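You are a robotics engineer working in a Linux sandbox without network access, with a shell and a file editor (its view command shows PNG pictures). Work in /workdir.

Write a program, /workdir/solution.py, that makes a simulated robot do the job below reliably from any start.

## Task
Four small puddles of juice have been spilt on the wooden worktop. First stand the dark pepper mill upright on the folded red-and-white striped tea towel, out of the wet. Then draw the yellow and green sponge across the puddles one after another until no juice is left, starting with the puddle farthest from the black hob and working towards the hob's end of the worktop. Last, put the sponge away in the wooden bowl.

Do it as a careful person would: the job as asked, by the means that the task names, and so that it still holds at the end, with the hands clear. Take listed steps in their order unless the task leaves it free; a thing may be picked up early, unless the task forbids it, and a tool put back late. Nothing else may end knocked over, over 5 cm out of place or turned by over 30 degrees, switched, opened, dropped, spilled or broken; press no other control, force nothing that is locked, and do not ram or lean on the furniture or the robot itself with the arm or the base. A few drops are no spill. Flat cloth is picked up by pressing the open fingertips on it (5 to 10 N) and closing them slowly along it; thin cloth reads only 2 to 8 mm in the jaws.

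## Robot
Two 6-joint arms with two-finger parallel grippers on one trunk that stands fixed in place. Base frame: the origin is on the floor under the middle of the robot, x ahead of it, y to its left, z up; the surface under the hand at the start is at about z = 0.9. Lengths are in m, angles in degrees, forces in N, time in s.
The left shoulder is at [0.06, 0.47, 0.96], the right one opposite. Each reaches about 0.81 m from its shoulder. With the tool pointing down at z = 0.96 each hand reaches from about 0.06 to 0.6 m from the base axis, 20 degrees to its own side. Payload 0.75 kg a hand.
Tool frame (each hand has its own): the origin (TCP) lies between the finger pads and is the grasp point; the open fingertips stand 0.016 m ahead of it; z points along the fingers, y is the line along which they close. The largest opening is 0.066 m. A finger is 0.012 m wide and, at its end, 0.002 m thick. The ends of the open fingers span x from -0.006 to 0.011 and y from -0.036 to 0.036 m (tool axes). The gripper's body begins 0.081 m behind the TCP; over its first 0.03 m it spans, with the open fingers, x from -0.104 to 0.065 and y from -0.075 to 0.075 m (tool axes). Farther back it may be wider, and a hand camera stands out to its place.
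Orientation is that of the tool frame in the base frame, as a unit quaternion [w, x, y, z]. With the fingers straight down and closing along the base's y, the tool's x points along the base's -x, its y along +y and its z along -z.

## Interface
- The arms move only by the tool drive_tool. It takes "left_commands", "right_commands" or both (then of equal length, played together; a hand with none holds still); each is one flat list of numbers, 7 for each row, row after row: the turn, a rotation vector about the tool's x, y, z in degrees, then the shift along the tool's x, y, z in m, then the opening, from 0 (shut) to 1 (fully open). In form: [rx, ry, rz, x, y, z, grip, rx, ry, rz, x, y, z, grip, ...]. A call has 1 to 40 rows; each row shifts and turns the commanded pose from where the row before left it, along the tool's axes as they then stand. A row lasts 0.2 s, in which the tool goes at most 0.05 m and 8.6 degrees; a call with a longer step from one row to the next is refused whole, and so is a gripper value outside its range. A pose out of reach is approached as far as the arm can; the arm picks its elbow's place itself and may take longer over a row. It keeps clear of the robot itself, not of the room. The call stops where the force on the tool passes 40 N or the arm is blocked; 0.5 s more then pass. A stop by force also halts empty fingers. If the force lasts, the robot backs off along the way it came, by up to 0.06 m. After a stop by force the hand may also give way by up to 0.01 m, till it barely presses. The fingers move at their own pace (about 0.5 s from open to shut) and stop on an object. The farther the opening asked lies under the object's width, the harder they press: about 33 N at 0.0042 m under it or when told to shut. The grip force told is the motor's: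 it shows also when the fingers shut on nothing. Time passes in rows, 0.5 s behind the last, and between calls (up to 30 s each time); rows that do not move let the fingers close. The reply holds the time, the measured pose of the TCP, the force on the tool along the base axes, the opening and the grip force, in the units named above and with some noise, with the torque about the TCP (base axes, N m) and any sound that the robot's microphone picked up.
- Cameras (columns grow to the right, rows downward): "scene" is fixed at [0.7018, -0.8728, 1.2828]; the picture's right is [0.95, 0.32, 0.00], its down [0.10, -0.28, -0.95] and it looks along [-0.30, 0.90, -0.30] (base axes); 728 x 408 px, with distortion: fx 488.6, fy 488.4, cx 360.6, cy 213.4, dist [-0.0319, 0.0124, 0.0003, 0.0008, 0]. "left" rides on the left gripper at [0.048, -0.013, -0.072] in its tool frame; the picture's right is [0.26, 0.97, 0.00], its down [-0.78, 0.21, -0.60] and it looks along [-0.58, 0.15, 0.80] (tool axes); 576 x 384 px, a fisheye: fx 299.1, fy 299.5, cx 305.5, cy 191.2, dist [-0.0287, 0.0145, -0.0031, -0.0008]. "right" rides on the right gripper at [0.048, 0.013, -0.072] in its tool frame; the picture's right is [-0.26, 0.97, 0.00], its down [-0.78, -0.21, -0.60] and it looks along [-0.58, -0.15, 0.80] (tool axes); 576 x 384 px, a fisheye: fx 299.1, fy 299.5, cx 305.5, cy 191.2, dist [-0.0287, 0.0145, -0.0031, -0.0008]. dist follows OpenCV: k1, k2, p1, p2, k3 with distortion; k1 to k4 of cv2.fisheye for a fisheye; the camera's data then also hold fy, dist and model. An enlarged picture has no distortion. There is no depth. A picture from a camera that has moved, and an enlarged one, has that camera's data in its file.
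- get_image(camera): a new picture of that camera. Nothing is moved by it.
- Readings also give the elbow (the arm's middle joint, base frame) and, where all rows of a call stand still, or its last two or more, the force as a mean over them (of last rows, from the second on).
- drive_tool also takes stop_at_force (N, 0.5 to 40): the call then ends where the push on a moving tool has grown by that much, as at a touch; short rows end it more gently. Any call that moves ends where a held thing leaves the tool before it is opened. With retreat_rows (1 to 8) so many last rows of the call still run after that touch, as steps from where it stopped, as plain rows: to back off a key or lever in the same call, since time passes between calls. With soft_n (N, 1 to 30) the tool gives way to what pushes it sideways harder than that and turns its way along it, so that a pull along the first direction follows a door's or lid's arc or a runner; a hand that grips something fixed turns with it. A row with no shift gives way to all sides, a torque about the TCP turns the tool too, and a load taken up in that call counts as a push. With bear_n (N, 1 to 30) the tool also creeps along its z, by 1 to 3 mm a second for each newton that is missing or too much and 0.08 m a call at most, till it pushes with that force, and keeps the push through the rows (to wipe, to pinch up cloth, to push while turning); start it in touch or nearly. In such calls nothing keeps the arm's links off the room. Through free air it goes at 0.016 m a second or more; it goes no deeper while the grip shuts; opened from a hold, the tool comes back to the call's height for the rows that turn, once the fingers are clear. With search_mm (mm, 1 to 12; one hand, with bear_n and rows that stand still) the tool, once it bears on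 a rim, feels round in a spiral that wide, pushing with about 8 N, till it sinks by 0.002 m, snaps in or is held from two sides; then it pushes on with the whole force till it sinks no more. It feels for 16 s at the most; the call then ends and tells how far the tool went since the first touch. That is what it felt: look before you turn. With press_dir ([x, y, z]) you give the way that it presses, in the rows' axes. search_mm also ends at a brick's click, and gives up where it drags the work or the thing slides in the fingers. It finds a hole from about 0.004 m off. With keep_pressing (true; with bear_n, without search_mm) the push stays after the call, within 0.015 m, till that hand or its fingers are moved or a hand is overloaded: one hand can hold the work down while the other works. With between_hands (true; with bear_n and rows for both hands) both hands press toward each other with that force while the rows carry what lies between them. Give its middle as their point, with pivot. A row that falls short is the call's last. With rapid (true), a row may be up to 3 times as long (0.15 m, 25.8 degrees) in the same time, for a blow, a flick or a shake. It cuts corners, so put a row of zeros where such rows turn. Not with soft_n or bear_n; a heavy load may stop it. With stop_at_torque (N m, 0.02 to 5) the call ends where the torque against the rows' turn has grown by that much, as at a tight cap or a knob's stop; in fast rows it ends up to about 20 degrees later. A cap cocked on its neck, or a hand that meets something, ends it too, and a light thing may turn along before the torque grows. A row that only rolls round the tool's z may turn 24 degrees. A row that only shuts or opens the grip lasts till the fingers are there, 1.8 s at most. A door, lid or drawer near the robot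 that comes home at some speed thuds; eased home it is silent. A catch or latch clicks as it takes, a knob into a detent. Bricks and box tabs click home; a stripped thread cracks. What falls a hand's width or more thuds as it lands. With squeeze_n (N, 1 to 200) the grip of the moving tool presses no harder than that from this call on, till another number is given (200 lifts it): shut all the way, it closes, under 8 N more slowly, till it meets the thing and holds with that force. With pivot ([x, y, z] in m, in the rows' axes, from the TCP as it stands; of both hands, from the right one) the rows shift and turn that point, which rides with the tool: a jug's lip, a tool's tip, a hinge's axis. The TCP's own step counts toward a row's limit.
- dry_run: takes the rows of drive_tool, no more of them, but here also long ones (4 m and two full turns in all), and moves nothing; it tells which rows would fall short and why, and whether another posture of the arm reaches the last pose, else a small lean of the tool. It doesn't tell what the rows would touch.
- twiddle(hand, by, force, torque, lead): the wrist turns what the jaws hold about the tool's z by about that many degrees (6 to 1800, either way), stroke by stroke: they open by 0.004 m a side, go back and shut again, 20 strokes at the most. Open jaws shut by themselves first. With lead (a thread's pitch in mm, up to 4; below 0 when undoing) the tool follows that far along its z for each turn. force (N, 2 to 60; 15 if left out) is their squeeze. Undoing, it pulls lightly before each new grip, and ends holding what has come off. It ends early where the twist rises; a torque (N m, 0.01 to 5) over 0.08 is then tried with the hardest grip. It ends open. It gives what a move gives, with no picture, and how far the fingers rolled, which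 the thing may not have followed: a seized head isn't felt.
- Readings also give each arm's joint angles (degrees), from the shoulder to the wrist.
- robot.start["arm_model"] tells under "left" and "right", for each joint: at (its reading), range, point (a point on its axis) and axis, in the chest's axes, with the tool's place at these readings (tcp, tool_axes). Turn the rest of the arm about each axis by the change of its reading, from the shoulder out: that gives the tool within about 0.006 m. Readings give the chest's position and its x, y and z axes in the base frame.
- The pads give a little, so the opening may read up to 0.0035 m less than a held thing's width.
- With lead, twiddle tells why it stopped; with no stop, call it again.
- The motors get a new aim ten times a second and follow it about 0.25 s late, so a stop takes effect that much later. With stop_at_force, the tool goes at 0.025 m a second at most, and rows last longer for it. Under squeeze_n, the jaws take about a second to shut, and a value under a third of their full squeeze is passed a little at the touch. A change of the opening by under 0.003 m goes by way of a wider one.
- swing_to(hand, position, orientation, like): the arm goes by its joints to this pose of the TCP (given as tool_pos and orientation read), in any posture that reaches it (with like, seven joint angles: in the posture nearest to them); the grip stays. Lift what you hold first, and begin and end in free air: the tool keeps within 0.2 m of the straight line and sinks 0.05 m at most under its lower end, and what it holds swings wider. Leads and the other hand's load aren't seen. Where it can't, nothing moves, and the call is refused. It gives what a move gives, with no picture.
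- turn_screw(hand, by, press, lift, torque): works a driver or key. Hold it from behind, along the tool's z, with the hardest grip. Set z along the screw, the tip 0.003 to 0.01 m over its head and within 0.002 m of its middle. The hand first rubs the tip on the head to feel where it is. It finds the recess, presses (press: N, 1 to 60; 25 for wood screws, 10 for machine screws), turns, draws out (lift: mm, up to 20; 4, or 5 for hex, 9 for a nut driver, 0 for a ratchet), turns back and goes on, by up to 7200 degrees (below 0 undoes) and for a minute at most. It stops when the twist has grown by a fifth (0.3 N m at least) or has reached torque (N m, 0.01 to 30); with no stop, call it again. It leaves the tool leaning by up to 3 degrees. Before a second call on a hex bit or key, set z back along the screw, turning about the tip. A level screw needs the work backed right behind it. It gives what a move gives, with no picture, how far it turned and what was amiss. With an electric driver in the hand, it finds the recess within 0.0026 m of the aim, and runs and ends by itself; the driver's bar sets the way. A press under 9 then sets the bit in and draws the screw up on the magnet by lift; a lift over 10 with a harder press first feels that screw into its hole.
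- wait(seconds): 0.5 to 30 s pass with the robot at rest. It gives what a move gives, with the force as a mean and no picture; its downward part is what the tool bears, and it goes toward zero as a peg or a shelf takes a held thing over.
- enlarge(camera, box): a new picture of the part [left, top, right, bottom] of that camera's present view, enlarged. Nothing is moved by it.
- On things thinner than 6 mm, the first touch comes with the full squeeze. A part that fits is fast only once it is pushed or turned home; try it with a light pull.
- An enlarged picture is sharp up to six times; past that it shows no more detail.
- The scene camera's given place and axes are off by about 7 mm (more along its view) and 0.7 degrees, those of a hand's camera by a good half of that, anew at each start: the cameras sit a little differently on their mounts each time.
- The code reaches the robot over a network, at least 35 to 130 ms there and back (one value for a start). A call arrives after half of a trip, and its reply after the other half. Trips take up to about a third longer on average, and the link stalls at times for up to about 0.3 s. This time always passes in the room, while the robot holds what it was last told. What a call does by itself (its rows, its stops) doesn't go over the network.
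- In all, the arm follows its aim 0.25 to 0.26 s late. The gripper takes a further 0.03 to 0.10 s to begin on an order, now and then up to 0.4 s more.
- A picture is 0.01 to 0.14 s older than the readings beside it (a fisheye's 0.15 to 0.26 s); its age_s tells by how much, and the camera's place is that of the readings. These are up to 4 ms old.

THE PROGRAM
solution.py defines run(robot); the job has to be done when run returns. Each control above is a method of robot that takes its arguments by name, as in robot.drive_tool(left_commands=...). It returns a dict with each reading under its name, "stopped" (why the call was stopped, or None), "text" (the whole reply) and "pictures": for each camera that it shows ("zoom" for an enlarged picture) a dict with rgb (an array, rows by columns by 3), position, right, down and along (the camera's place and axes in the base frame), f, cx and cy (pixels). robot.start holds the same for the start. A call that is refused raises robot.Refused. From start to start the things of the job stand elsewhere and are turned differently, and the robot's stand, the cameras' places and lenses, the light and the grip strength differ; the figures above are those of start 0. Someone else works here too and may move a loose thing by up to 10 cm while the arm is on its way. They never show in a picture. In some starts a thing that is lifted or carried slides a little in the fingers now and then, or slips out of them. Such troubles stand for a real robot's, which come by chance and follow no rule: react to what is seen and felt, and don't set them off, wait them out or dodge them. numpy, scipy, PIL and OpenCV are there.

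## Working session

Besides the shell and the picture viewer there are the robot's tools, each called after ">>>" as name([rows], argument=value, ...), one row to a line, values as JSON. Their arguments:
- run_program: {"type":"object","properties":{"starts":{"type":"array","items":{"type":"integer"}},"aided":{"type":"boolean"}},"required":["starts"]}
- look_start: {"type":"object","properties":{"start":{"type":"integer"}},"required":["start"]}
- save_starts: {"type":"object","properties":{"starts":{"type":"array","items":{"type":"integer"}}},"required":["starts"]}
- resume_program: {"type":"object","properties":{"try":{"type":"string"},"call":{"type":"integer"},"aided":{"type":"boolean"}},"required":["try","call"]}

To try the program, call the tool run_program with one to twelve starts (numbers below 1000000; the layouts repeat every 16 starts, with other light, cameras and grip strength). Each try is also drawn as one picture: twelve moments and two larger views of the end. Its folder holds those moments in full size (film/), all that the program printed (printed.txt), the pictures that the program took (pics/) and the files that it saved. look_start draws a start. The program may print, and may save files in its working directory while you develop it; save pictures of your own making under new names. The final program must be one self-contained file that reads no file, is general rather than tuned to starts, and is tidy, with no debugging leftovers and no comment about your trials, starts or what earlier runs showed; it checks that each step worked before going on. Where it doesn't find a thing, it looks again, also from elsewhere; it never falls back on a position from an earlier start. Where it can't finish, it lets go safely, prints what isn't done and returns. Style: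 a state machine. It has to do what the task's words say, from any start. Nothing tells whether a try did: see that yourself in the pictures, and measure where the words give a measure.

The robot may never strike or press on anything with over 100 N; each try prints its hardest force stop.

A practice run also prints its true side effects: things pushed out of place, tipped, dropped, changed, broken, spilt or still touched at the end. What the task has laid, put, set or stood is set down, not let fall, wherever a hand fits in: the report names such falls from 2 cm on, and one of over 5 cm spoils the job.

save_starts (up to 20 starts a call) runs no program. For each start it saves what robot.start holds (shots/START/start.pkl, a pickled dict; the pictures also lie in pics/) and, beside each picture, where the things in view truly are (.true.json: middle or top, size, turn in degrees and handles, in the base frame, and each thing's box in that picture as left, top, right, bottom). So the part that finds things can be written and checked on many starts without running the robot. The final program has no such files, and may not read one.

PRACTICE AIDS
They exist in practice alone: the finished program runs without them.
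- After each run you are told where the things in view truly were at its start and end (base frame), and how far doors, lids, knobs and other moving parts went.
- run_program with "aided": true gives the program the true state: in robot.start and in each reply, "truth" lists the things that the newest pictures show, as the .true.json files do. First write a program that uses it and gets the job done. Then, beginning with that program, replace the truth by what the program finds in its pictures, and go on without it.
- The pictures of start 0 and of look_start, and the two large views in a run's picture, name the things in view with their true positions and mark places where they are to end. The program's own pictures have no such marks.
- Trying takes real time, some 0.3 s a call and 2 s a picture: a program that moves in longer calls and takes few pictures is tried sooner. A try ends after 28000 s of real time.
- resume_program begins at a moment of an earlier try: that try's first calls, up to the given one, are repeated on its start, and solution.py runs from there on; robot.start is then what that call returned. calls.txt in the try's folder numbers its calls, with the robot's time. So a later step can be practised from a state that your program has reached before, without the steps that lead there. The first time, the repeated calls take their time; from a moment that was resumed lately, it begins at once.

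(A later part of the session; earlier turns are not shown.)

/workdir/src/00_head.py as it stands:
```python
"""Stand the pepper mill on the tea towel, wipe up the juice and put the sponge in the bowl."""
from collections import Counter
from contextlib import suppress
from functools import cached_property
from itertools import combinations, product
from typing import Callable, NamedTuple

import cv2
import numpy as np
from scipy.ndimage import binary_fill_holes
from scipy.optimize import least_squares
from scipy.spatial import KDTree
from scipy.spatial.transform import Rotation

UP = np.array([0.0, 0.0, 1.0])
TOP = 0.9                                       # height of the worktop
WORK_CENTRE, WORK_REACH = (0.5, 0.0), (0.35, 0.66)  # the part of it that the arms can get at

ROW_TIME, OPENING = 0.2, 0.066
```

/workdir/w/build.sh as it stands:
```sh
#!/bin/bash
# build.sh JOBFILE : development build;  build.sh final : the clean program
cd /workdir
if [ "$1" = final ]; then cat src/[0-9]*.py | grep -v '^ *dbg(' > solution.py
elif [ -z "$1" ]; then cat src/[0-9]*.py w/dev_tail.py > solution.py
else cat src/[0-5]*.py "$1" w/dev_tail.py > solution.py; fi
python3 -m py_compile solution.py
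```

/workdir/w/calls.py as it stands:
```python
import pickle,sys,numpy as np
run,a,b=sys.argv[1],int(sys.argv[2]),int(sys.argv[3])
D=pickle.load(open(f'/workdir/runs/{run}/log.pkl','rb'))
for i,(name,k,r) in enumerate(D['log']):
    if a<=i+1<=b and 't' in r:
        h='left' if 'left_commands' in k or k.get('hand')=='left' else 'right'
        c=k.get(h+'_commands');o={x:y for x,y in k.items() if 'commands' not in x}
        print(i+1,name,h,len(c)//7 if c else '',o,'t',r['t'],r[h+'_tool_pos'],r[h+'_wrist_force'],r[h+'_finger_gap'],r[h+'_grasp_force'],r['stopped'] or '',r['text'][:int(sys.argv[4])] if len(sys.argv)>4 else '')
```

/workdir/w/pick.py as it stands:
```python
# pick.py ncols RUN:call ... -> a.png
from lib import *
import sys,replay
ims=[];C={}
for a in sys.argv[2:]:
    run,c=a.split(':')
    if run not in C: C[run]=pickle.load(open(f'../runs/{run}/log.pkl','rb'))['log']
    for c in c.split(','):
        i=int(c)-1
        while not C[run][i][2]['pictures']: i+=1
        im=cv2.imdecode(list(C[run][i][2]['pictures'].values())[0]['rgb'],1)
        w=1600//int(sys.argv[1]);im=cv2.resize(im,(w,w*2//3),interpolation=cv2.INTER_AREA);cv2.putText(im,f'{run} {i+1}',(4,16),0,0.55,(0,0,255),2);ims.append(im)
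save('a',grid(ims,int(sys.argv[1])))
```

>>> run_program(starts=[232,233,234,235,236,237,238,239])

```text
start 232: the program ran to its end; ended at 298 s after 161 calls; force stops 0; side effects: none; picture: runs/047_start232/film.png
truly, at the start (base frame, m): pepper mill middle [0.582, 0.122, 0.937], turned -40.0 degrees; folded tea towel middle [0.401, 0.2, 0.908], turned 118.0 degrees; sponge middle [0.622, -0.183, 0.916]; wooden bowl middle [0.575, -0.37, 0.931], turned -173.0 degrees
truly, at the end (base frame, m): pepper mill middle [0.396, 0.198, 0.954], turned -49.0 degrees; folded tea towel middle [0.401, 0.2, 0.908], turned 118.0 degrees; sponge middle [0.574, -0.372, 0.937]; wooden bowl middle [0.575, -0.37, 0.931], turned -173.0 degrees; head of the pepper mill middle [0.396, 0.198, 1.021], turned to -1.4 degrees (shut 0.0, open 360.0); kitchen scale tare button middle [0.534, -0.675, 0.919], slid to -0.0 (shut 0.0, open 0.002)
truly, parts that move: head of the pepper mill turns from 0 (shut) to 360 (open) degrees: 0 at the start, -1.4 to 0 on the way, -1.4 at the end; kitchen scale tare button slides from 0 (shut) to 2 (open) mm: -0 at the start, -0 to -0 on the way, -0 at the end; right double base unit door turns from 0 (shut) to 108 (open) degrees: 0 at the start, 0 to 0 on the way, 0 at the end
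Done.

start 233: the program ran to its end; ended at 325 s after 176 calls; force stops 0; side effects: none; picture: runs/047_start233/film.png
truly, at the start (base frame, m): pepper mill middle [0.582, 0.122, 0.937], turned -40.0 degrees; folded tea towel middle [0.409, 0.296, 0.908], turned 23.0 degrees; sponge middle [0.563, -0.11, 0.916]; wooden bowl middle [0.471, -0.399, 0.931], turned -3.0 degrees
truly, at the end (base frame, m): pepper mill middle [0.414, 0.291, 0.954], turned -34.0 degrees; folded tea towel middle [0.409, 0.296, 0.908], turned 23.0 degrees; sponge middle [0.472, -0.401, 0.937]; wooden bowl middle [0.471, -0.399, 0.931], turned -3.0 degrees; head of the pepper mill middle [0.414, 0.291, 1.021], turned to 0.0 degrees (shut 0.0, open 360.0); kitchen scale tare button middle [0.534, -0.675, 0.919], slid to -0.0 (shut 0.0, open 0.002)
truly, parts that move: kitchen scale tare button slides from 0 (shut) to 2 (open) mm: -0 at the start, -0 to -0 on the way, -0 at the end; head of the pepper mill turns from 0 (shut) to 360 (open) degrees: 0 at the start, 0 to 0 on the way, 0 at the end; right double base unit door turns from 0 (shut) to 108 (open) degrees: 0 at the start, 0 to 0 on the way, 0 at the end
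Done.

start 234: the program ran to its end; ended at 310 s after 170 calls; force stops 0; side effects: none; picture: runs/047_start234/film.png
truly, at the start (base frame, m): pepper mill middle [0.582, 0.222, 0.937], turned -40.0 degrees; folded tea towel middle [0.335, 0.4, 0.908], turned -99.0 degrees; sponge middle [0.541, -0.086, 0.916]; wooden bowl middle [0.489, -0.314, 0.931], turned 101.0 degrees
truly, at the end (base frame, m): pepper mill middle [0.343, 0.4, 0.954], turned -29.0 degrees; folded tea towel middle [0.335, 0.4, 0.908], turned -99.0 degrees; sponge middle [0.488, -0.316, 0.937]; wooden bowl middle [0.489, -0.314, 0.931], turned 101.0 degrees; head of the pepper mill middle [0.343, 0.4, 1.021], turned to 0.0 degrees (shut 0.0, open 360.0); kitchen scale tare button middle [0.534, -0.575, 0.919], slid to -0.0 (shut 0.0, open 0.002); ramekin middle [0.57, -0.71, 0.923], turned -90.0 degrees; kitchen scale middle [0.62, -0.52, 0.909], turned -90.0 degrees
truly, parts that move: head of the pepper mill turns from 0 (shut) to 360 (open) degrees: 0 at the start, 0 to 0 on the way, 0 at the end; kitchen scale tare button slides from 0 (shut) to 2 (open) mm: -0 at the start, -0 to -0 on the way, -0 at the end; right double base unit door turns from 0 (shut) to 108 (open) degrees: 0 at the start, 0 to 0 on the way, 0 at the end
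Done.

start 235: the program ran to its end; ended at 299 s after 168 calls; force stops 0; side effects: none; picture: runs/047_start235/film.png
truly, at the start (base frame, m): pepper mill middle [0.582, 0.272, 0.937], turned -40.0 degrees; folded tea towel middle [0.357, 0.408, 0.908], turned -158.0 degrees; sponge middle [0.618, 0.003, 0.916]; wooden bowl middle [0.584, -0.244, 0.931], turned -89.0 degrees
truly, at the end (base frame, m): pepper mill middle [0.363, 0.404, 0.954], turned -32.0 degrees; folded tea towel middle [0.357, 0.408, 0.908], turned -158.0 degrees; sponge middle [0.585, -0.248, 0.937]; wooden bowl middle [0.584, -0.244, 0.931], turned -89.0 degrees; head of the pepper mill middle [0.363, 0.404, 1.021], turned to -0.0 degrees (shut 0.0, open 360.0); kitchen scale tare button middle [0.534, -0.525, 0.919], slid to -0.0 (shut 0.0, open 0.002); ramekin middle [0.57, -0.66, 0.923], turned -90.0 degrees; kitchen scale middle [0.62, -0.47, 0.909], turned -90.0 degrees
truly, parts that move: head of the pepper mill turns from 0 (shut) to 360 (open) degrees: 0 at the start, 0 to 0 on the way, -0 at the end; kitchen scale tare button slides from 0 (shut) to 2 (open) mm: -0 at the start, -0 to -0 on the way, -0 at the end; right double base unit door turns from 0 (shut) to 108 (open) degrees: 0 at the start, 0 to 0 on the way, 0 at the end
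Done.

start 236: the program ran to its end; ended at 323 s after 172 calls; force stops 0; side effects: none; picture: runs/047_start236/film.png
truly, at the start (base frame, m): pepper mill middle [0.582, 0.222, 0.937], turned -40.0 degrees; folded tea towel middle [0.38, 0.301, 0.908], turned 75.0 degrees; sponge middle [0.63, 0.003, 0.916]; wooden bowl middle [0.564, -0.306, 0.931], turned -41.0 degrees
truly, at the end (base frame, m): pepper mill middle [0.387, 0.299, 0.954], turned -41.0 degrees; folded tea towel middle [0.38, 0.301, 0.908], turned 75.0 degrees; sponge middle [0.566, -0.306, 0.937]; wooden bowl middle [0.564, -0.306, 0.931], turned -41.0 degrees; head of the pepper mill middle [0.387, 0.299, 1.021], turned to 0.0 degrees (shut 0.0, open 360.0); top of the pepper mill middle [0.387, 0.299, 0.989], turned -41.0 degrees; kitchen scale tare button middle [0.534, -0.575, 0.919], slid to -0.0 (shut 0.0, open 0.002); ramekin middle [0.57, -0.71, 0.923], turned -90.0 degrees; kitchen scale middle [0.62, -0.52, 0.909], turned -90.0 degrees
truly, parts that move: head of the pepper mill turns from 0 (shut) to 360 (open) degrees: 0 at the start, 0 to 0 on the way, 0 at the end; kitchen scale tare button slides from 0 (shut) to 2 (open) mm: -0 at the start, -0 to -0 on the way, -0 at the end; right double base unit door turns from 0 (shut) to 108 (open) degrees: 0 at the start, 0 to 0 on the way, 0 at the end
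Done.

start 237: the program ran to its end; ended at 334 s after 176 calls; force stops 0; side effects: none; picture: runs/047_start237/film.png
truly, at the start (base frame, m): pepper mill middle [0.632, 0.272, 0.937], turned -40.0 degrees; folded tea towel middle [0.385, 0.37, 0.908], turned -49.0 degrees; sponge middle [0.617, 0.036, 0.916]; wooden bowl middle [0.635, -0.222, 0.931], turned -81.0 degrees; kitchen scale tare button middle [0.584, -0.525, 0.919], slid to -0.0 (shut 0.0, open 0.002); ramekin middle [0.62, -0.66, 0.923], turned -90.0 degrees; kitchen scale middle [0.67, -0.47, 0.909], turned -90.0 degrees
truly, at the end (base frame, m): pepper mill middle [0.386, 0.369, 0.954], turned -37.0 degrees; folded tea towel middle [0.385, 0.37, 0.908], turned -49.0 degrees; sponge middle [0.633, -0.224, 0.937]; wooden bowl middle [0.635, -0.222, 0.931], turned -81.0 degrees; head of the pepper mill middle [0.386, 0.369, 1.021], turned to -0.0 degrees (shut 0.0, open 360.0); kitchen scale tare button middle [0.584, -0.525, 0.919], slid to -0.0 (shut 0.0, open 0.002)
truly, parts that move: kitchen scale tare button slides from 0 (shut) to 2 (open) mm: -0 at the start, -0 to -0 on the way, -0 at the end; head of the pepper mill turns from 0 (shut) to 360 (open) degrees: 0 at the start, 0 to 0 on the way, -0 at the end; right double base unit door turns from 0 (shut) to 108 (open) degrees: 0 at the start, 0 to 0 on the way, 0 at the end
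Done.

start 238: the program ran to its end; ended at 300 s after 166 calls; force stops 0; side effects: none; picture: runs/047_start238/film.png
truly, at the start (base frame, m): pepper mill middle [0.582, 0.122, 0.937], turned -40.0 degrees; folded tea towel middle [0.369, 0.316, 0.908], turned -127.0 degrees; sponge middle [0.592, -0.08, 0.916]; wooden bowl middle [0.576, -0.303, 0.931], turned -13.0 degrees; head of the pepper mill middle [0.582, 0.122, 1.004], turned to 0.0 degrees (shut 0.0, open 360.0)
truly, at the end (base frame, m): pepper mill middle [0.371, 0.315, 0.954], turned -33.0 degrees; folded tea towel middle [0.369, 0.316, 0.908], turned -127.0 degrees; sponge middle [0.575, -0.301, 0.937]; wooden bowl middle [0.576, -0.303, 0.931], turned -13.0 degrees; head of the pepper mill middle [0.371, 0.315, 1.021], turned to 0.0 degrees (shut 0.0, open 360.0); kitchen scale tare button middle [0.534, -0.675, 0.919], slid to -0.0 (shut 0.0, open 0.002)
truly, parts that move: head of the pepper mill turns from 0 (shut) to 360 (open) degrees: 0 at the start, 0 to 0 on the way, 0 at the end; kitchen scale tare button slides from 0 (shut) to 2 (open) mm: -0 at the start, -0 to -0 on the way, -0 at the end; right double base unit door turns from 0 (shut) to 108 (open) degrees: 0 at the start, 0 to 0 on the way, 0 at the end
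Done.

start 239: the program ran to its end; ended at 295 s after 161 calls; force stops 0; side effects: none; picture: runs/047_start239/film.png
truly, at the start (base frame, m): pepper mill middle [0.582, 0.122, 0.937], turned -40.0 degrees; folded tea towel middle [0.395, 0.262, 0.908], turned 123.0 degrees; sponge middle [0.571, -0.17, 0.916]; wooden bowl middle [0.485, -0.428, 0.931], turned 175.0 degrees
truly, at the end (base frame, m): pepper mill middle [0.395, 0.259, 0.954], turned -39.0 degrees; folded tea towel middle [0.395, 0.262, 0.908], turned 123.0 degrees; sponge middle [0.488, -0.428, 0.937]; wooden bowl middle [0.485, -0.428, 0.931], turned 175.0 degrees; head of the pepper mill middle [0.395, 0.259, 1.021], turned to 0.0 degrees (shut 0.0, open 360.0); kitchen scale tare button middle [0.534, -0.675, 0.919], slid to -0.0 (shut 0.0, open 0.002)
truly, parts that move: head of the pepper mill turns from 0 (shut) to 360 (open) degrees: 0 at the start, 0 to 0 on the way, 0 at the end; kitchen scale tare button slides from 0 (shut) to 2 (open) mm: -0 at the start, -0 to -0 on the way, -0 at the end; right double base unit door turns from 0 (shut) to 108 (open) degrees: 0 at the start, 0 to 0 on the way, 0 at the end
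Done.
```

```bash
cd /workdir; w/brief.sh 047
```

```text
#### 047_start232: Done.|
2:SURVEY mill.75 towel.58 s.96 bowl.81 27:A_MILL mill.6 30:GRIP_MILL mill.97 dz0.62 took0.0564/32.8 38:CARRY_MILL towel.74 62:PLACE_MILL 74:CHECK_MILL towel.36 mill.74 77:A_SP plan0.511r s.88 80:GRIP_SP s.87 dz-0.6 took0.0505/5.6 W[0,0] W[0,0] W[0,0] W[0,None] 134:CARRY_SP bowl.86 bowl.87 143:REL_SP ov0.989 151:CHECK_SP bowl.57 green73/77 156:INSPECT towel.47 mill.73 160:FINISH cpu98.31
#### 047_start233: Done.|
2:SURVEY mill.68 towel.67 s.93 bowl.85 27:A_MILL mill.57 30:GRIP_MILL mill.94 dz-1.7 took0.0564/29.0 40:CARRY_MILL towel.67 66:PLACE_MILL 78:CHECK_MILL towel.42 mill.65 81:A_SP plan1.577r s.98 84:SHOVE_SP s.97 s.95 94:A_SP plan0.578r s.94 96:GRIP_SP s.9 dz-4.2 took0.0452/6.4 W[0,None] W[0,None] W[0,None] W[0,None] 150:CARRY_SP bowl.97 bowl.95 158:REL_SP ov0.984 166:CHECK_SP bowl.67 green69/74 171:INSPECT towel.42 mill.74 175:FINISH cpu105.4
#### 047_start234: Done.|
2:SURVEY mill.67 towel.7 s.93 bowl.87 27:A_MILL mill.61 30:GRIP_MILL mill.96 dz0.27 took0.0553/27.1 37:CARRY_MILL towel.72 67:PLACE_MILL 79:CHECK_MILL towel.49 mill.64 82:A_SP plan0.542r s.93 85:GRIP_SP s.85 dz-2.2 took0.0462/7.1 W[0,0] W[0,0] W[0,0] W[0,0] 143:CARRY_SP bowl.9 bowl.94 151:REL_SP ov0.960 159:CHECK_SP bowl.68 green70/70 164:INSPECT towel.51 mill.69 168:FINISH cpu95.31
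#### 047_start235: Done.|
2:SURVEY mill.74 towel.66 s.85 bowl.71 27:A_MILL mill.58 30:GRIP_MILL mill.83 dz0.66 took0.0559/33.0 37:CARRY_MILL towel.71 65:PLACE_MILL 78:CHECK_MILL towel.46 mill.65 81:A_SP plan0.655r s.87 84:GRIP_SP s.77 dz0.73 took0.0476/5.6 W[0,0] W[0,0] W[0,0] W[0,0] 140:CARRY_SP bowl.77 bowl.73 149:REL_SP ov0.985 157:CHECK_SP bowl.63 green78/65 162:INSPECT towel.47 mill.74 166:FINISH cpu96.92
#### 047_start236: Done.|
2:SURVEY mill.76 towel.51 s.92 bowl.78 27:A_MILL mill.63 30:GRIP_MILL mill.93 dz0.82 took0.0554/31.1 36:CARRY_MILL towel.6 60:PLACE_MILL 72:CHECK_MILL towel.4 mill.69 75:A_SP plan2.787r s.92 78:SHOVE_SP s.98 s.83 88:A_SP plan0.380r sq1.0 90:GRIP_SP s.96 dz0.71 took0.0496/5.2 W[0,0] W[0,0] W[0,0] W[0,None] 144:CARRY_SP bowl.92 bowl.92 153:REL_SP ov0.986 161:CHECK_SP bowl.71 green72/74 166:INSPECT towel.46 mill.68 170:FINISH cpu110.0
#### 047_start237: Done.|
2:SURVEY mill.72 towel.54 s.9 bowl.82 27:A_MILL mill.61 30:GRIP_MILL mill.92 dz0.04 took0.0561/33.2 37:CARRY_MILL towel.59 65:PLACE_MILL 77:CHECK_MILL towel.33 mill.69 80:A_SP plan1.104l s.95 83:SHOVE_SP s.95 s.93 93:A_SP plan0.476r s.9 96:GRIP_SP s.9 dz-0.4 took0.0472/5.9 W[0,0] W[0,0] W[0,0] W[0,None] 150:CARRY_SP bowl.86 bowl.85 158:REL_SP ov0.98 166:CHECK_SP bowl.65 green73/75 171:INSPECT towel.36 mill.71 175:FINISH cpu106.2
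#### 047_start238: Done.|
2:SURVEY mill.72 towel.48 s.8 bowl.76 27:A_MILL mill.63 30:GRIP_MILL millq1.0 dz0.80 took0.0569/25.0 36:CARRY_MILL towel.62 66:PLACE_MILL 79:CHECK_MILL towel.38 mill.64 82:A_SP plan0.216r s.85 85:GRIP_SP s.81 dz1.30 took0.0449/6.3 W[0,0] W[0,0] W[0,None] W[0,0] 139:CARRY_SP bowl.56 bowl.6 147:REL_SP ov0.979 155:CHECK_SP bowl.49 green66/69 160:INSPECT towel.39 mill.63 164:FINISH cpu94.66
#### 047_start239: Done.|
2:SURVEY mill.71 towel.66 s.93 bowl.85 27:A_MILL mill.55 30:GRIP_MILL millq1.0 dz-1.0 took0.0567/23.0 36:CARRY_MILL towel.76 62:PLACE_MILL 75:CHECK_MILL towel.42 mill.71 78:A_SP plan0.0r s.96 81:GRIP_SP s.86 dz0.81 took0.0403/6.9 W[0,0] W[0,0] W[0,0] W[0,None] 135:CARRY_SP bowl.96 bowl.92 143:REL_SP ov0.976 151:CHECK_SP bowl.64 green69/79 156:INSPECT towel.47 mill.69 160:FINISH cpu95.65
```

>>> run_program(starts=[224,225,226,227,228,229,230,231])

```text
start 224: the program ran to its end; ended at 309 s after 161 calls; force stops 0; side effects: none; picture: runs/048_start224/film.png
truly, at the start (base frame, m): pepper mill middle [0.632, 0.222, 0.937], turned -40.0 degrees; folded tea towel middle [0.445, 0.328, 0.908], turned -1.0 degrees; sponge middle [0.632, -0.012, 0.916]; wooden bowl middle [0.581, -0.324, 0.931], turned -74.0 degrees
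truly, at the end (base frame, m): pepper mill middle [0.452, 0.323, 0.954], turned -37.0 degrees; folded tea towel middle [0.445, 0.328, 0.908], turned -1.0 degrees; sponge middle [0.581, -0.324, 0.937]; wooden bowl middle [0.581, -0.324, 0.931], turned -74.0 degrees; head of the pepper mill middle [0.452, 0.323, 1.021], turned to -0.0 degrees (shut 0.0, open 360.0); kitchen scale tare button middle [0.584, -0.575, 0.919], slid to -0.0 (shut 0.0, open 0.002)
truly, parts that move: kitchen scale tare button slides from 0 (shut) to 2 (open) mm: -0 at the start, -0 to -0 on the way, -0 at the end; head of the pepper mill turns from 0 (shut) to 360 (open) degrees: 0 at the start, 0 to 0 on the way, -0 at the end; right double base unit door turns from 0 (shut) to 108 (open) degrees: 0 at the start, 0 to 0 on the way, 0 at the end
Done.

start 225: the program ran to its end; ended at 293 s after 161 calls; force stops 0; side effects: none; picture: runs/048_start225/film.png
truly, at the start (base frame, m): pepper mill middle [0.632, 0.172, 0.937], turned -40.0 degrees; folded tea towel middle [0.466, 0.298, 0.908], turned -144.0 degrees; sponge middle [0.607, -0.064, 0.916]; wooden bowl middle [0.625, -0.279, 0.931], turned 102.0 degrees
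truly, at the end (base frame, m): pepper mill middle [0.473, 0.297, 0.954], turned -37.0 degrees; folded tea towel middle [0.466, 0.298, 0.908], turned -144.0 degrees; sponge middle [0.624, -0.281, 0.937]; wooden bowl middle [0.625, -0.279, 0.931], turned 102.0 degrees; head of the pepper mill middle [0.473, 0.297, 1.021], turned to 0.0 degrees (shut 0.0, open 360.0); kitchen scale tare button middle [0.584, -0.625, 0.919], slid to -0.0 (shut 0.0, open 0.002)
truly, parts that move: head of the pepper mill turns from 0 (shut) to 360 (open) degrees: 0 at the start, 0 to 0 on the way, 0 at the end; kitchen scale tare button slides from 0 (shut) to 2 (open) mm: -0 at the start, -0 to -0 on the way, -0 at the end; right double base unit door turns from 0 (shut) to 108 (open) degrees: 0 at the start, 0 to 0 on the way, 0 at the end
Done.

start 226: the program ran to its end; ended at 336 s after 181 calls; force stops 0; side effects: none; picture: runs/048_start226/film.png
truly, at the start (base frame, m): pepper mill middle [0.582, 0.272, 0.937], turned -40.0 degrees; folded tea towel middle [0.314, 0.436, 0.908], turned 119.0 degrees; sponge middle [0.534, 0.118, 0.916]; wooden bowl middle [0.508, -0.27, 0.931], turned 150.0 degrees; kitchen scale tare button middle [0.534, -0.525, 0.919], slid to -0.0 (shut 0.0, open 0.002); kitchen scale middle [0.62, -0.47, 0.909], turned -90.0 degrees; ramekin middle [0.57, -0.66, 0.923], turned -90.0 degrees
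truly, at the end (base frame, m): pepper mill middle [0.324, 0.439, 0.954], turned -25.0 degrees; folded tea towel middle [0.314, 0.436, 0.908], turned 119.0 degrees; sponge middle [0.506, -0.271, 0.937]; wooden bowl middle [0.508, -0.27, 0.931], turned 150.0 degrees; head of the pepper mill middle [0.324, 0.439, 1.021], turned to 0.0 degrees (shut 0.0, open 360.0); kitchen scale tare button middle [0.534, -0.525, 0.919], slid to -0.0 (shut 0.0, open 0.002); ramekin middle [0.57, -0.66, 0.923], turned -90.0 degrees; kitchen scale middle [0.62, -0.47, 0.909], turned -90.0 degrees
truly, parts that move: kitchen scale tare button slides from 0 (shut) to 2 (open) mm: -0 at the start, -0 to -0 on the way, -0 at the end; head of the pepper mill turns from 0 (shut) to 360 (open) degrees: 0 at the start, 0 to 0 on the way, 0 at the end; right double base unit door turns from 0 (shut) to 108 (open) degrees: 0 at the start, 0 to 0 on the way, 0 at the end
Done.

start 227: the program ran to its end; ended at 329 s after 176 calls; force stops 0; side effects: none; picture: runs/048_start227/film.png
truly, at the start (base frame, m): pepper mill middle [0.582, 0.122, 0.937], turned -40.0 degrees; folded tea towel middle [0.386, 0.285, 0.908], turned -151.0 degrees; sponge middle [0.581, -0.177, 0.916]; wooden bowl middle [0.566, -0.352, 0.931], turned -98.0 degrees
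truly, at the end (base frame, m): pepper mill middle [0.389, 0.283, 0.954], turned -39.0 degrees; folded tea towel middle [0.386, 0.285, 0.908], turned -151.0 degrees; sponge middle [0.565, -0.351, 0.937]; wooden bowl middle [0.566, -0.352, 0.931], turned -98.0 degrees; head of the pepper mill middle [0.389, 0.283, 1.021], turned to -0.2 degrees (shut 0.0, open 360.0); top of the pepper mill middle [0.389, 0.283, 0.989], turned -39.0 degrees; kitchen scale tare button middle [0.534, -0.675, 0.919], slid to -0.0 (shut 0.0, open 0.002)
truly, parts that move: head of the pepper mill turns from 0 (shut) to 360 (open) degrees: 0 at the start, -0.2 to 0 on the way, -0.2 at the end; kitchen scale tare button slides from 0 (shut) to 2 (open) mm: -0 at the start, -0 to -0 on the way, -0 at the end; right double base unit door turns from 0 (shut) to 108 (open) degrees: 0 at the start, 0 to 0 on the way, 0 at the end
Done.

start 228: the program ran to its end; ended at 349 s after 200 calls; force stops 0; side effects: none; picture: runs/048_start228/film.png
truly, at the start (base frame, m): pepper mill middle [0.582, 0.272, 0.937], turned -40.0 degrees; folded tea towel middle [0.395, 0.482, 0.908], turned 166.0 degrees; sponge middle [0.596, -0.048, 0.916]; wooden bowl middle [0.572, -0.246, 0.931], turned -86.0 degrees; kitchen scale tare button middle [0.534, -0.525, 0.919], slid to -0.0 (shut 0.0, open 0.002); kitchen scale middle [0.62, -0.47, 0.909], turned -90.0 degrees; ramekin middle [0.57, -0.66, 0.923], turned -90.0 degrees
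truly, at the end (base frame, m): pepper mill middle [0.398, 0.478, 0.954], turned -18.0 degrees; folded tea towel middle [0.395, 0.482, 0.908], turned 166.0 degrees; sponge middle [0.56, -0.249, 0.942]; wooden bowl middle [0.571, -0.246, 0.931], turned -84.0 degrees; head of the pepper mill middle [0.398, 0.478, 1.021], turned to 0.0 degrees (shut 0.0, open 360.0); kitchen scale tare button middle [0.534, -0.525, 0.919], slid to -0.0 (shut 0.0, open 0.002); ramekin middle [0.57, -0.66, 0.923], turned -90.0 degrees
truly, parts that move: kitchen scale tare button slides from 0 (shut) to 2 (open) mm: -0 at the start, -0 to -0 on the way, -0 at the end; head of the pepper mill turns from 0 (shut) to 360 (open) degrees: 0 at the start, 0 to 0 on the way, 0 at the end; right double base unit door turns from 0 (shut) to 108 (open) degrees: 0 at the start, 0 to 0 on the way, 0 at the end
Done.

start 229: the program ran to its end; ended at 301 s after 166 calls; force stops 0; side effects: none; picture: runs/048_start229/film.png
truly, at the start (base frame, m): pepper mill middle [0.582, 0.222, 0.937], turned -40.0 degrees; folded tea towel middle [0.403, 0.397, 0.908], turned 19.0 degrees; sponge middle [0.551, 0.038, 0.916]; wooden bowl middle [0.509, -0.316, 0.931], turned 139.0 degrees
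truly, at the end (base frame, m): pepper mill middle [0.396, 0.389, 0.954], turned -28.0 degrees; folded tea towel middle [0.403, 0.397, 0.908], turned 19.0 degrees; sponge middle [0.508, -0.318, 0.937]; wooden bowl middle [0.509, -0.316, 0.931], turned 139.0 degrees; head of the pepper mill middle [0.396, 0.389, 1.021], turned to -0.0 degrees (shut 0.0, open 360.0); kitchen scale tare button middle [0.534, -0.575, 0.919], slid to -0.0 (shut 0.0, open 0.002); kitchen scale middle [0.62, -0.52, 0.909], turned -90.0 degrees; ramekin middle [0.57, -0.71, 0.923], turned -90.0 degrees
truly, parts that move: head of the pepper mill turns from 0 (shut) to 360 (open) degrees: 0 at the start, 0 to 0 on the way, -0 at the end; kitchen scale tare button slides from 0 (shut) to 2 (open) mm: -0 at the start, -0 to -0 on the way, -0 at the end; right double base unit door turns from 0 (shut) to 108 (open) degrees: 0 at the start, 0 to 0 on the way, 0 at the end
Done.

start 230: the program ran to its end; ended at 401 s after 220 calls; force stops 0; side effects: none; picture: runs/048_start230/film.png
truly, at the start (base frame, m): pepper mill middle [0.632, 0.172, 0.937], turned -40.0 degrees; folded tea towel middle [0.355, 0.323, 0.908], turned -15.0 degrees; sponge middle [0.64, 0.052, 0.916]; wooden bowl middle [0.618, -0.358, 0.931], turned -89.0 degrees
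truly, at the end (base frame, m): pepper mill middle [0.348, 0.323, 0.954], turned -40.0 degrees; folded tea towel middle [0.355, 0.323, 0.908], turned -15.0 degrees; sponge middle [0.611, -0.354, 0.938]; wooden bowl middle [0.618, -0.358, 0.931], turned -89.0 degrees; head of the pepper mill middle [0.348, 0.323, 1.021], turned to 0.0 degrees (shut 0.0, open 360.0); kitchen scale tare button middle [0.584, -0.625, 0.919], slid to -0.0 (shut 0.0, open 0.002)
truly, parts that move: kitchen scale tare button slides from 0 (shut) to 2 (open) mm: -0 at the start, -0 to -0 on the way, -0 at the end; head of the pepper mill turns from 0 (shut) to 360 (open) degrees: 0 at the start, 0 to 0 on the way, 0 at the end; right double base unit door turns from 0 (shut) to 108 (open) degrees: 0 at the start, 0 to 0 on the way, 0 at the end
grip_sponge: a finger caught on the sponge's edge
Done.

start 231: the program ran to its end; ended at 334 s after 175 calls; force stops 0; side effects: none; picture: runs/048_start231/film.png
truly, at the start (base frame, m): pepper mill middle [0.582, 0.222, 0.937], turned -40.0 degrees; folded tea towel middle [0.423, 0.383, 0.908], turned 159.0 degrees; sponge middle [0.577, -0.051, 0.916]; wooden bowl middle [0.585, -0.23, 0.931], turned -90.0 degrees
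truly, at the end (base frame, m): pepper mill middle [0.427, 0.385, 0.954], turned -28.0 degrees; folded tea towel middle [0.423, 0.383, 0.908], turned 159.0 degrees; sponge middle [0.581, -0.233, 0.94]; wooden bowl middle [0.585, -0.23, 0.931], turned -90.0 degrees; head of the pepper mill middle [0.427, 0.385, 1.021], turned to -0.0 degrees (shut 0.0, open 360.0); kitchen scale tare button middle [0.534, -0.575, 0.919], slid to -0.0 (shut 0.0, open 0.002); kitchen scale middle [0.62, -0.52, 0.909], turned -90.0 degrees
truly, parts that move: head of the pepper mill turns from 0 (shut) to 360 (open) degrees: 0 at the start, 0 to 0 on the way, -0 at the end; kitchen scale tare button slides from 0 (shut) to 2 (open) mm: -0 at the start, -0 to -0 on the way, -0 at the end; right double base unit door turns from 0 (shut) to 108 (open) degrees: 0 at the start, 0 to 0 on the way, 0 at the end
Done.
```

```bash
cd /workdir; w/brief.sh 048
```

```text
#### 048_start224: Done.|
2:SURVEY mill.76 towel.67 s.87 bowl.86 27:A_MILL mill.57 30:GRIP_MILL mill.9 dz-2.2 took0.0554/32.9 36:CARRY_MILL towel.65 60:PLACE_MILL 72:CHECK_MILL towel.4 mill.66 75:A_SP plan0.791r s.97 78:GRIP_SP s.96 dz-2.6 took0.0452/5.9 W[0,0] W[0,0] W[0,0] W[0,0] 134:CARRY_SP bowl.91 bowl.93 142:REL_SP ov0.980 150:CHECK_SP bowl.73 green64/74 155:INSPECT towel.46 mill.73 159:FINISH cpu97.52
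#### 048_start225: Done.|
2:SURVEY mill.65 towel.57 s.9 bowl.71 27:A_MILL mill.49 30:GRIP_MILL mill.94 dz-0.3 took0.0558/22.5 37:CARRY_MILL towel.58 61:PLACE_MILL 73:CHECK_MILL towel.45 mill.61 76:A_SP plan0.367r s.96 79:GRIP_SP s.84 dz1.34 took0.0445/6.7 W[0,0] W[0,0] W[0,0] W[0,0] 133:CARRY_SP bowl.76 bowl.74 142:REL_SP ov0.974 150:CHECK_SP bowl.66 green68/70 155:INSPECT towel.44 mill.63 159:FINISH cpu97.22
#### 048_start226: Done.|
2:SURVEY mill.71 towel.66 s.82 bowl.78 27:A_MILL mill.67 30:GRIP_MILL mill.6 dz-0.1 took0.0562/32.8 36:CARRY_MILL towel.74 68:PLACE_MILL 80:CHECK_MILL towel.43 mill.66 83:A_SP plan2.805r s.95 86:SHOVE_SP s.94 s.93 96:A_SP plan0.18r s.78 98:GRIP_SP s.86 dz1.61 took0.0455/5.1 W[0,0] W[0,0] W[0,0] W[0,None] 154:CARRY_SP bowl.9 bowl.89 162:REL_SP ov0.970 170:CHECK_SP bowl.71 green72/67 175:INSPECT towel.44 mill.66 179:FINISH cpu108.0
#### 048_start227: Done.|
2:SURVEY mill.74 towel.55 s.87 bowl.88 27:A_MILL mill.7 30:GRIP_MILL mill.99 dz-2.2 took0.0565/33.0 38:CARRY_MILL towel.6 66:PLACE_MILL 78:CHECK_MILL towel.41 mill.67 81:A_SP plan0.989r s.95 84:SHOVE_SP s.96 s.95 94:A_SP plan0.0r s.94 96:GRIP_SP s.76 dz2.89 took0.0456/5.6 W[0,0] W[0,0] W[0,None] W[0,None] 150:CARRY_SP bowl.88 bowl.83 158:REL_SP ov0.988 166:CHECK_SP bowl.71 green68/70 171:INSPECT towel.41 mill.68 175:FINISH cpu100.7
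#### 048_start228: Done.|
2:SURVEY mill.76 towel.68 s.97 bowl.79 27:A_MILL mill.69 30:GRIP_MILL mill.9 dz-0.1 took0.0561/32.3 36:CARRY_MILL towel.59 66:PLACE_MILL 78:CHECK_MILL towel.41 mill.65 81:A_SP plan1.931r s.97 84:SHOVE_SP s.96 s.98 94:A_SP plan0.394r s.97 96:GRIP_SP s.91 dz-0.9 took0.0458/6.2 W[0,0] W[0,0] W[0,0] W[0,0] 152:CARRY_SP bowl.77 bowl.66 160:REL_SP ov0.483 ov0.615 ov0.367 ov0.376 ov0.902 190:CHECK_SP bowl.53 green66/73 195:INSPECT towel.47 mill.76 199:FINISH cpu105.7
#### 048_start229: Done.|
2:SURVEY mill.74 towel.59 s.9 bowl.81 27:A_MILL mill.55 30:GRIP_MILL mill.94 dz0.77 took0.0557/30.3 36:CARRY_MILL towel.54 64:PLACE_MILL 77:CHECK_MILL towel.32 mill.67 80:A_SP plan0.488r s.95 83:GRIP_SP s.93 dz-1.1 took0.0483/5.1 W[0,0] W[0,0] W[0,0] W[0,None] 139:CARRY_SP bowl.93 bowl.95 147:REL_SP ov0.975 155:CHECK_SP bowl.71 green70/75 160:INSPECT towel.35 mill.72 164:FINISH cpu95.88
#### 048_start230: grip_sponge: a finger caught on the sponge's edge|Done.|
2:SURVEY mill.69 towel.51 s.93 bowl.74 27:A_MILL mill.55 30:GRIP_MILL mill.94 dz-0.6 took0.0555/32.7 36:CARRY_MILL towel.61 68:PLACE_MILL 80:CHECK_MILL towel.39 mill.65 83:A_SP plan2.483l s.99 86:SHOVE_SP s.98 s.94 96:A_SP plan0.502r s.94 99:GRIP_SP s.93 dz6.21 ov0.651 ov0.656 ov0.977 !a finger caught on the s's  123:RECOVER 124:A_SP plan0.447r s.93 126:A_SP plan0.371r s.91 128:GRIP_SP s.94 dz2.20 took0.0463/5.8 W[0,0] W[0,0] W[0,0] W[0,0] 182:CARRY_SP bowl.81 bowl.75 191:REL_SP ov0.846 ov0.841 ov0.869 210:CHECK_SP bowl.6 green31/84 215:INSPECT towel.47 mill.75 219:FINISH cpu118.5
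#### 048_start231: Done.|
2:SURVEY mill.73 towel.64 s.94 bowl.74 27:A_MILL mill.63 30:GRIP_MILL mill.96 dz-0.3 took0.0552/33.5 36:CARRY_MILL SLID6/1.5 towel.6 64:PLACE_MILL 77:CHECK_MILL towel.44 mill.61 80:A_SP plan0.989r s.96 83:SHOVE_SP s.97 s.96 93:A_SP plan0.428r s.95 95:GRIP_SP s.9 dz0.24 took0.0497/6.3 W[0,None] W[0,0] W[0,0] W[0,0] 149:CARRY_SP bowl.75 bowl.74 157:REL_SP ov0.965 165:CHECK_SP bowl.48 green75/95 170:INSPECT towel.54 mill.67 174:FINISH cpu106.9
```

```bash
cd /workdir/w; grep -n 'overlap\|release ' ../runs/048_start228/notes.txt ../runs/048_start230/notes.txt | cut -d: -f3-; python3 calls.py 048_start228 158 164; python3 calls.py 048_start230 189 194; python3 pick.py 4 048_start228:165,167,176,178,187,189,191,192 048_start230:196,198,207,209,211,212 048_start231:164,167
```

```text
[160] release [ 0.5524 -0.2548  0.9746] 23.5773 37.9449 53.9449
[167] overlap 0.4837 0.6675
[169] overlap 0.6151 0.7583
[178] overlap 0.3677 0.591
[180] overlap 0.3761 0.6209
[189] overlap 0.9023 0.5421
[112] overlap 0.6511 0.8604
[114] overlap 0.6562 0.8203
[123] overlap 0.9772 0.5699
[191] release [ 0.6049 -0.3697  0.9713] 10.5975 33.9911 37.9911
[198] overlap 0.8461 0.5296
[200] overlap 0.8413 0.518
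[209] overlap 0.8692 0.516
159 drive_tool right 5 {} t 287.6 [0.4226, -0.3097, 1.0233] [1.1, 1.8, -11.3] 0.0446 5.6  
160 drive_tool right 10 {} t 290.2 [0.5516, -0.2563, 1.0234] [-16.5, -6.1, -4.9] 0.0446 5.1  
161 drive_tool right 9 {} t 292.7 [0.5524, -0.2572, 0.9725] [1.8, 1.0, 6.6] 0.0446 5.5  
162 drive_tool right 1 {} t 294.0 [0.5522, -0.2569, 0.9723] [-0.8, 0.6, 1.0] 0.0656 0.1  
163 drive_tool right 3 {} t 295.2 [0.5524, -0.2574, 0.9828] [1.1, 0.4, -10.3] 0.0656 0.1  
164 drive_tool right 6 {} t 297.0 [0.5494, -0.2489, 0.987] [2.7, -0.2, -9.1] 0.0656 0.0  
190 drive_tool right 5 {} t 351.6 [0.4715, -0.3903, 1.0281] [0.6, -1.2, -9.9] 0.0436 6.0  
191 drive_tool right 10 {} t 354.2 [0.6079, -0.36, 1.0233] [-17.7, -3.4, -6.3] 0.0436 5.5  
192 drive_tool right 9 {} t 356.7 [0.6084, -0.3581, 0.969] [4.2, 0.5, 6.3] 0.0436 5.8  
193 drive_tool right 1 {} t 358.1 [0.6083, -0.3581, 0.9689] [1.6, 0.8, -0.5] 0.066 0.1  
194 drive_tool right 3 {} t 359.3 [0.6097, -0.3596, 0.9824] [0.0, 0.1, -9.6] 0.066 0.2  
```

View /workdir/w/a.png

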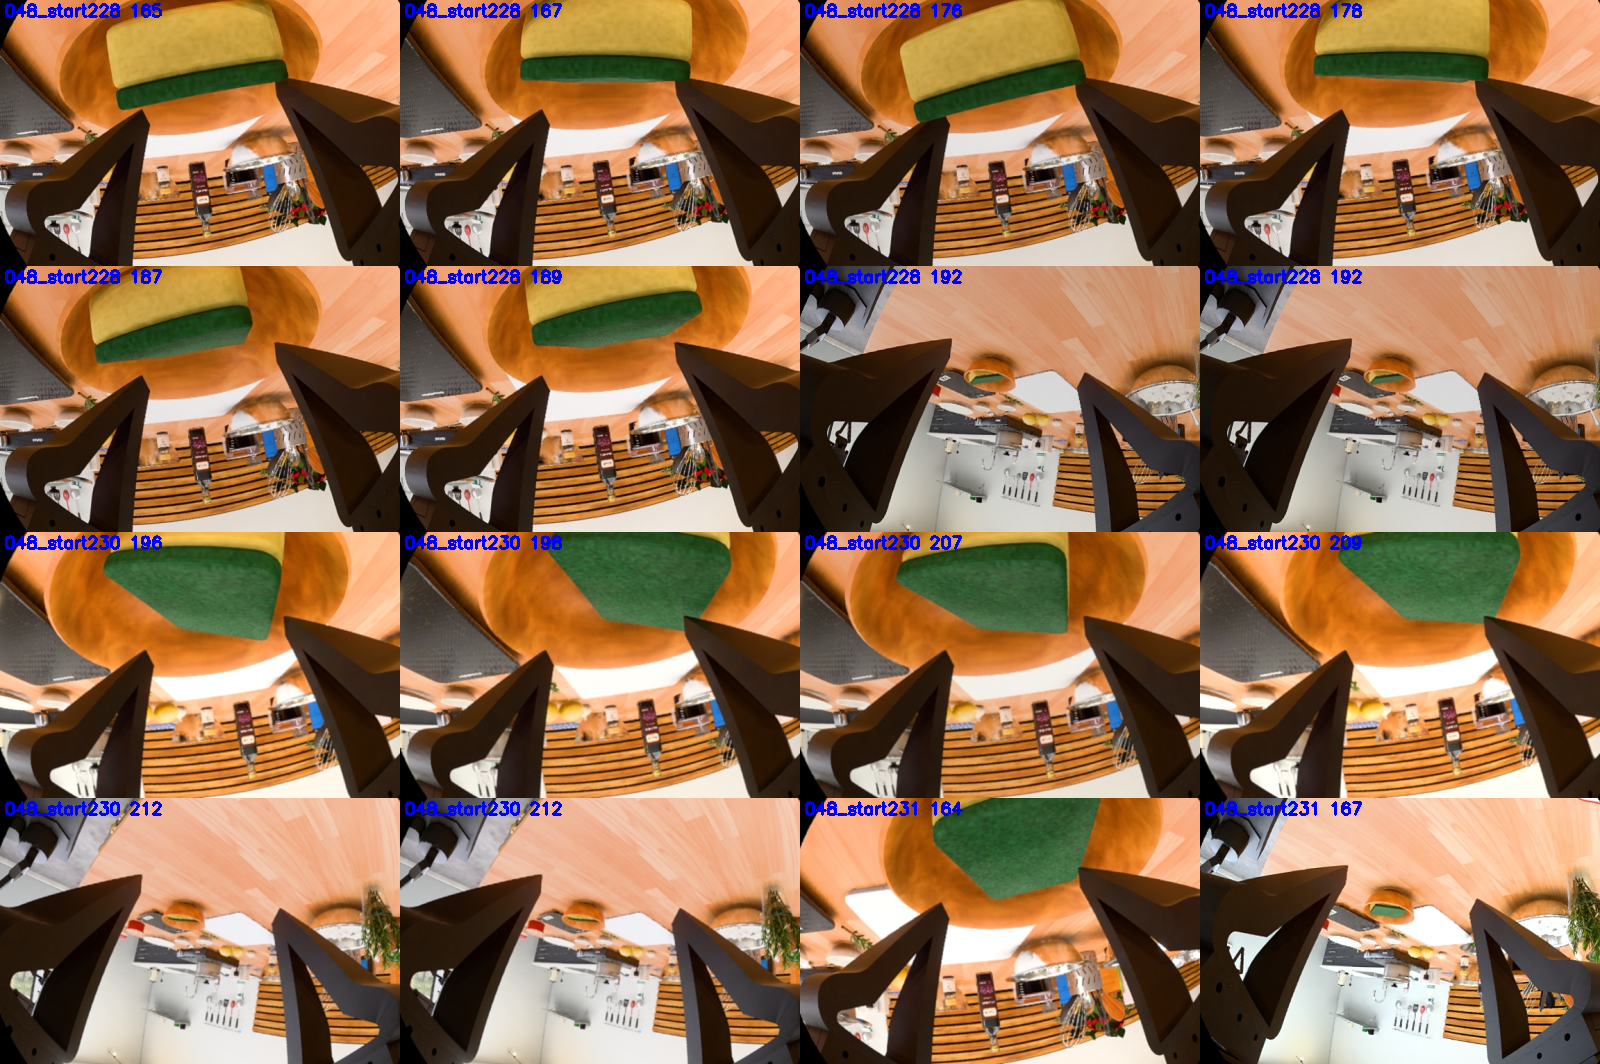

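```bash
cd /workdir && ls w/src w && cat w/build.sh && cat w/src/00_head.py w/src/10_geometry.py w/src/20_view.py
```

```text
w:
a.png
b.png
binj.sh
brief.sh
bst.sh
build.sh
calls.py
common.py
dev_tail.py
ed.py
entry.py
es.sh
fr.py
fr2.py
h0.png
h1.png
inject.py
job.py
job1.py
job2.py
job3.py
job_e.py
job_survey.py
juice.pkl
juice2.pkl
kin.py
lib.py
m0.png
m1.png
m2.png
m3.png
milltruth.pkl
pick.py
poses0.pkl
poses1.pkl
poses4.pkl
poses5.pkl
r1.txt
r4.txt
r5.txt
reg.py
replay.py
sheet.py
st.py
stick.py
stick1.py
stick_bowl.py
t.py
t_205.py
t_b.py
t_d.py
t_drop.py
t_e.py
t_exp.py
t_exp2.py
t_exp3.py
t_find.py
t_g.py
t_g2.py
t_h.py
t_h2.py
t_inhand.py
t_j.py
t_j2.py
t_k.py
t_m.py
t_m2.py
t_m3.py
t_moved.py
t_o.py
t_side.py
t_stay.py
t_sway.py
t_wet.py
t_y.py
t_z.py
tips.py
tips2.py
track.py
zooms.pyls: cannot access 'w/src': No such file or directory
```

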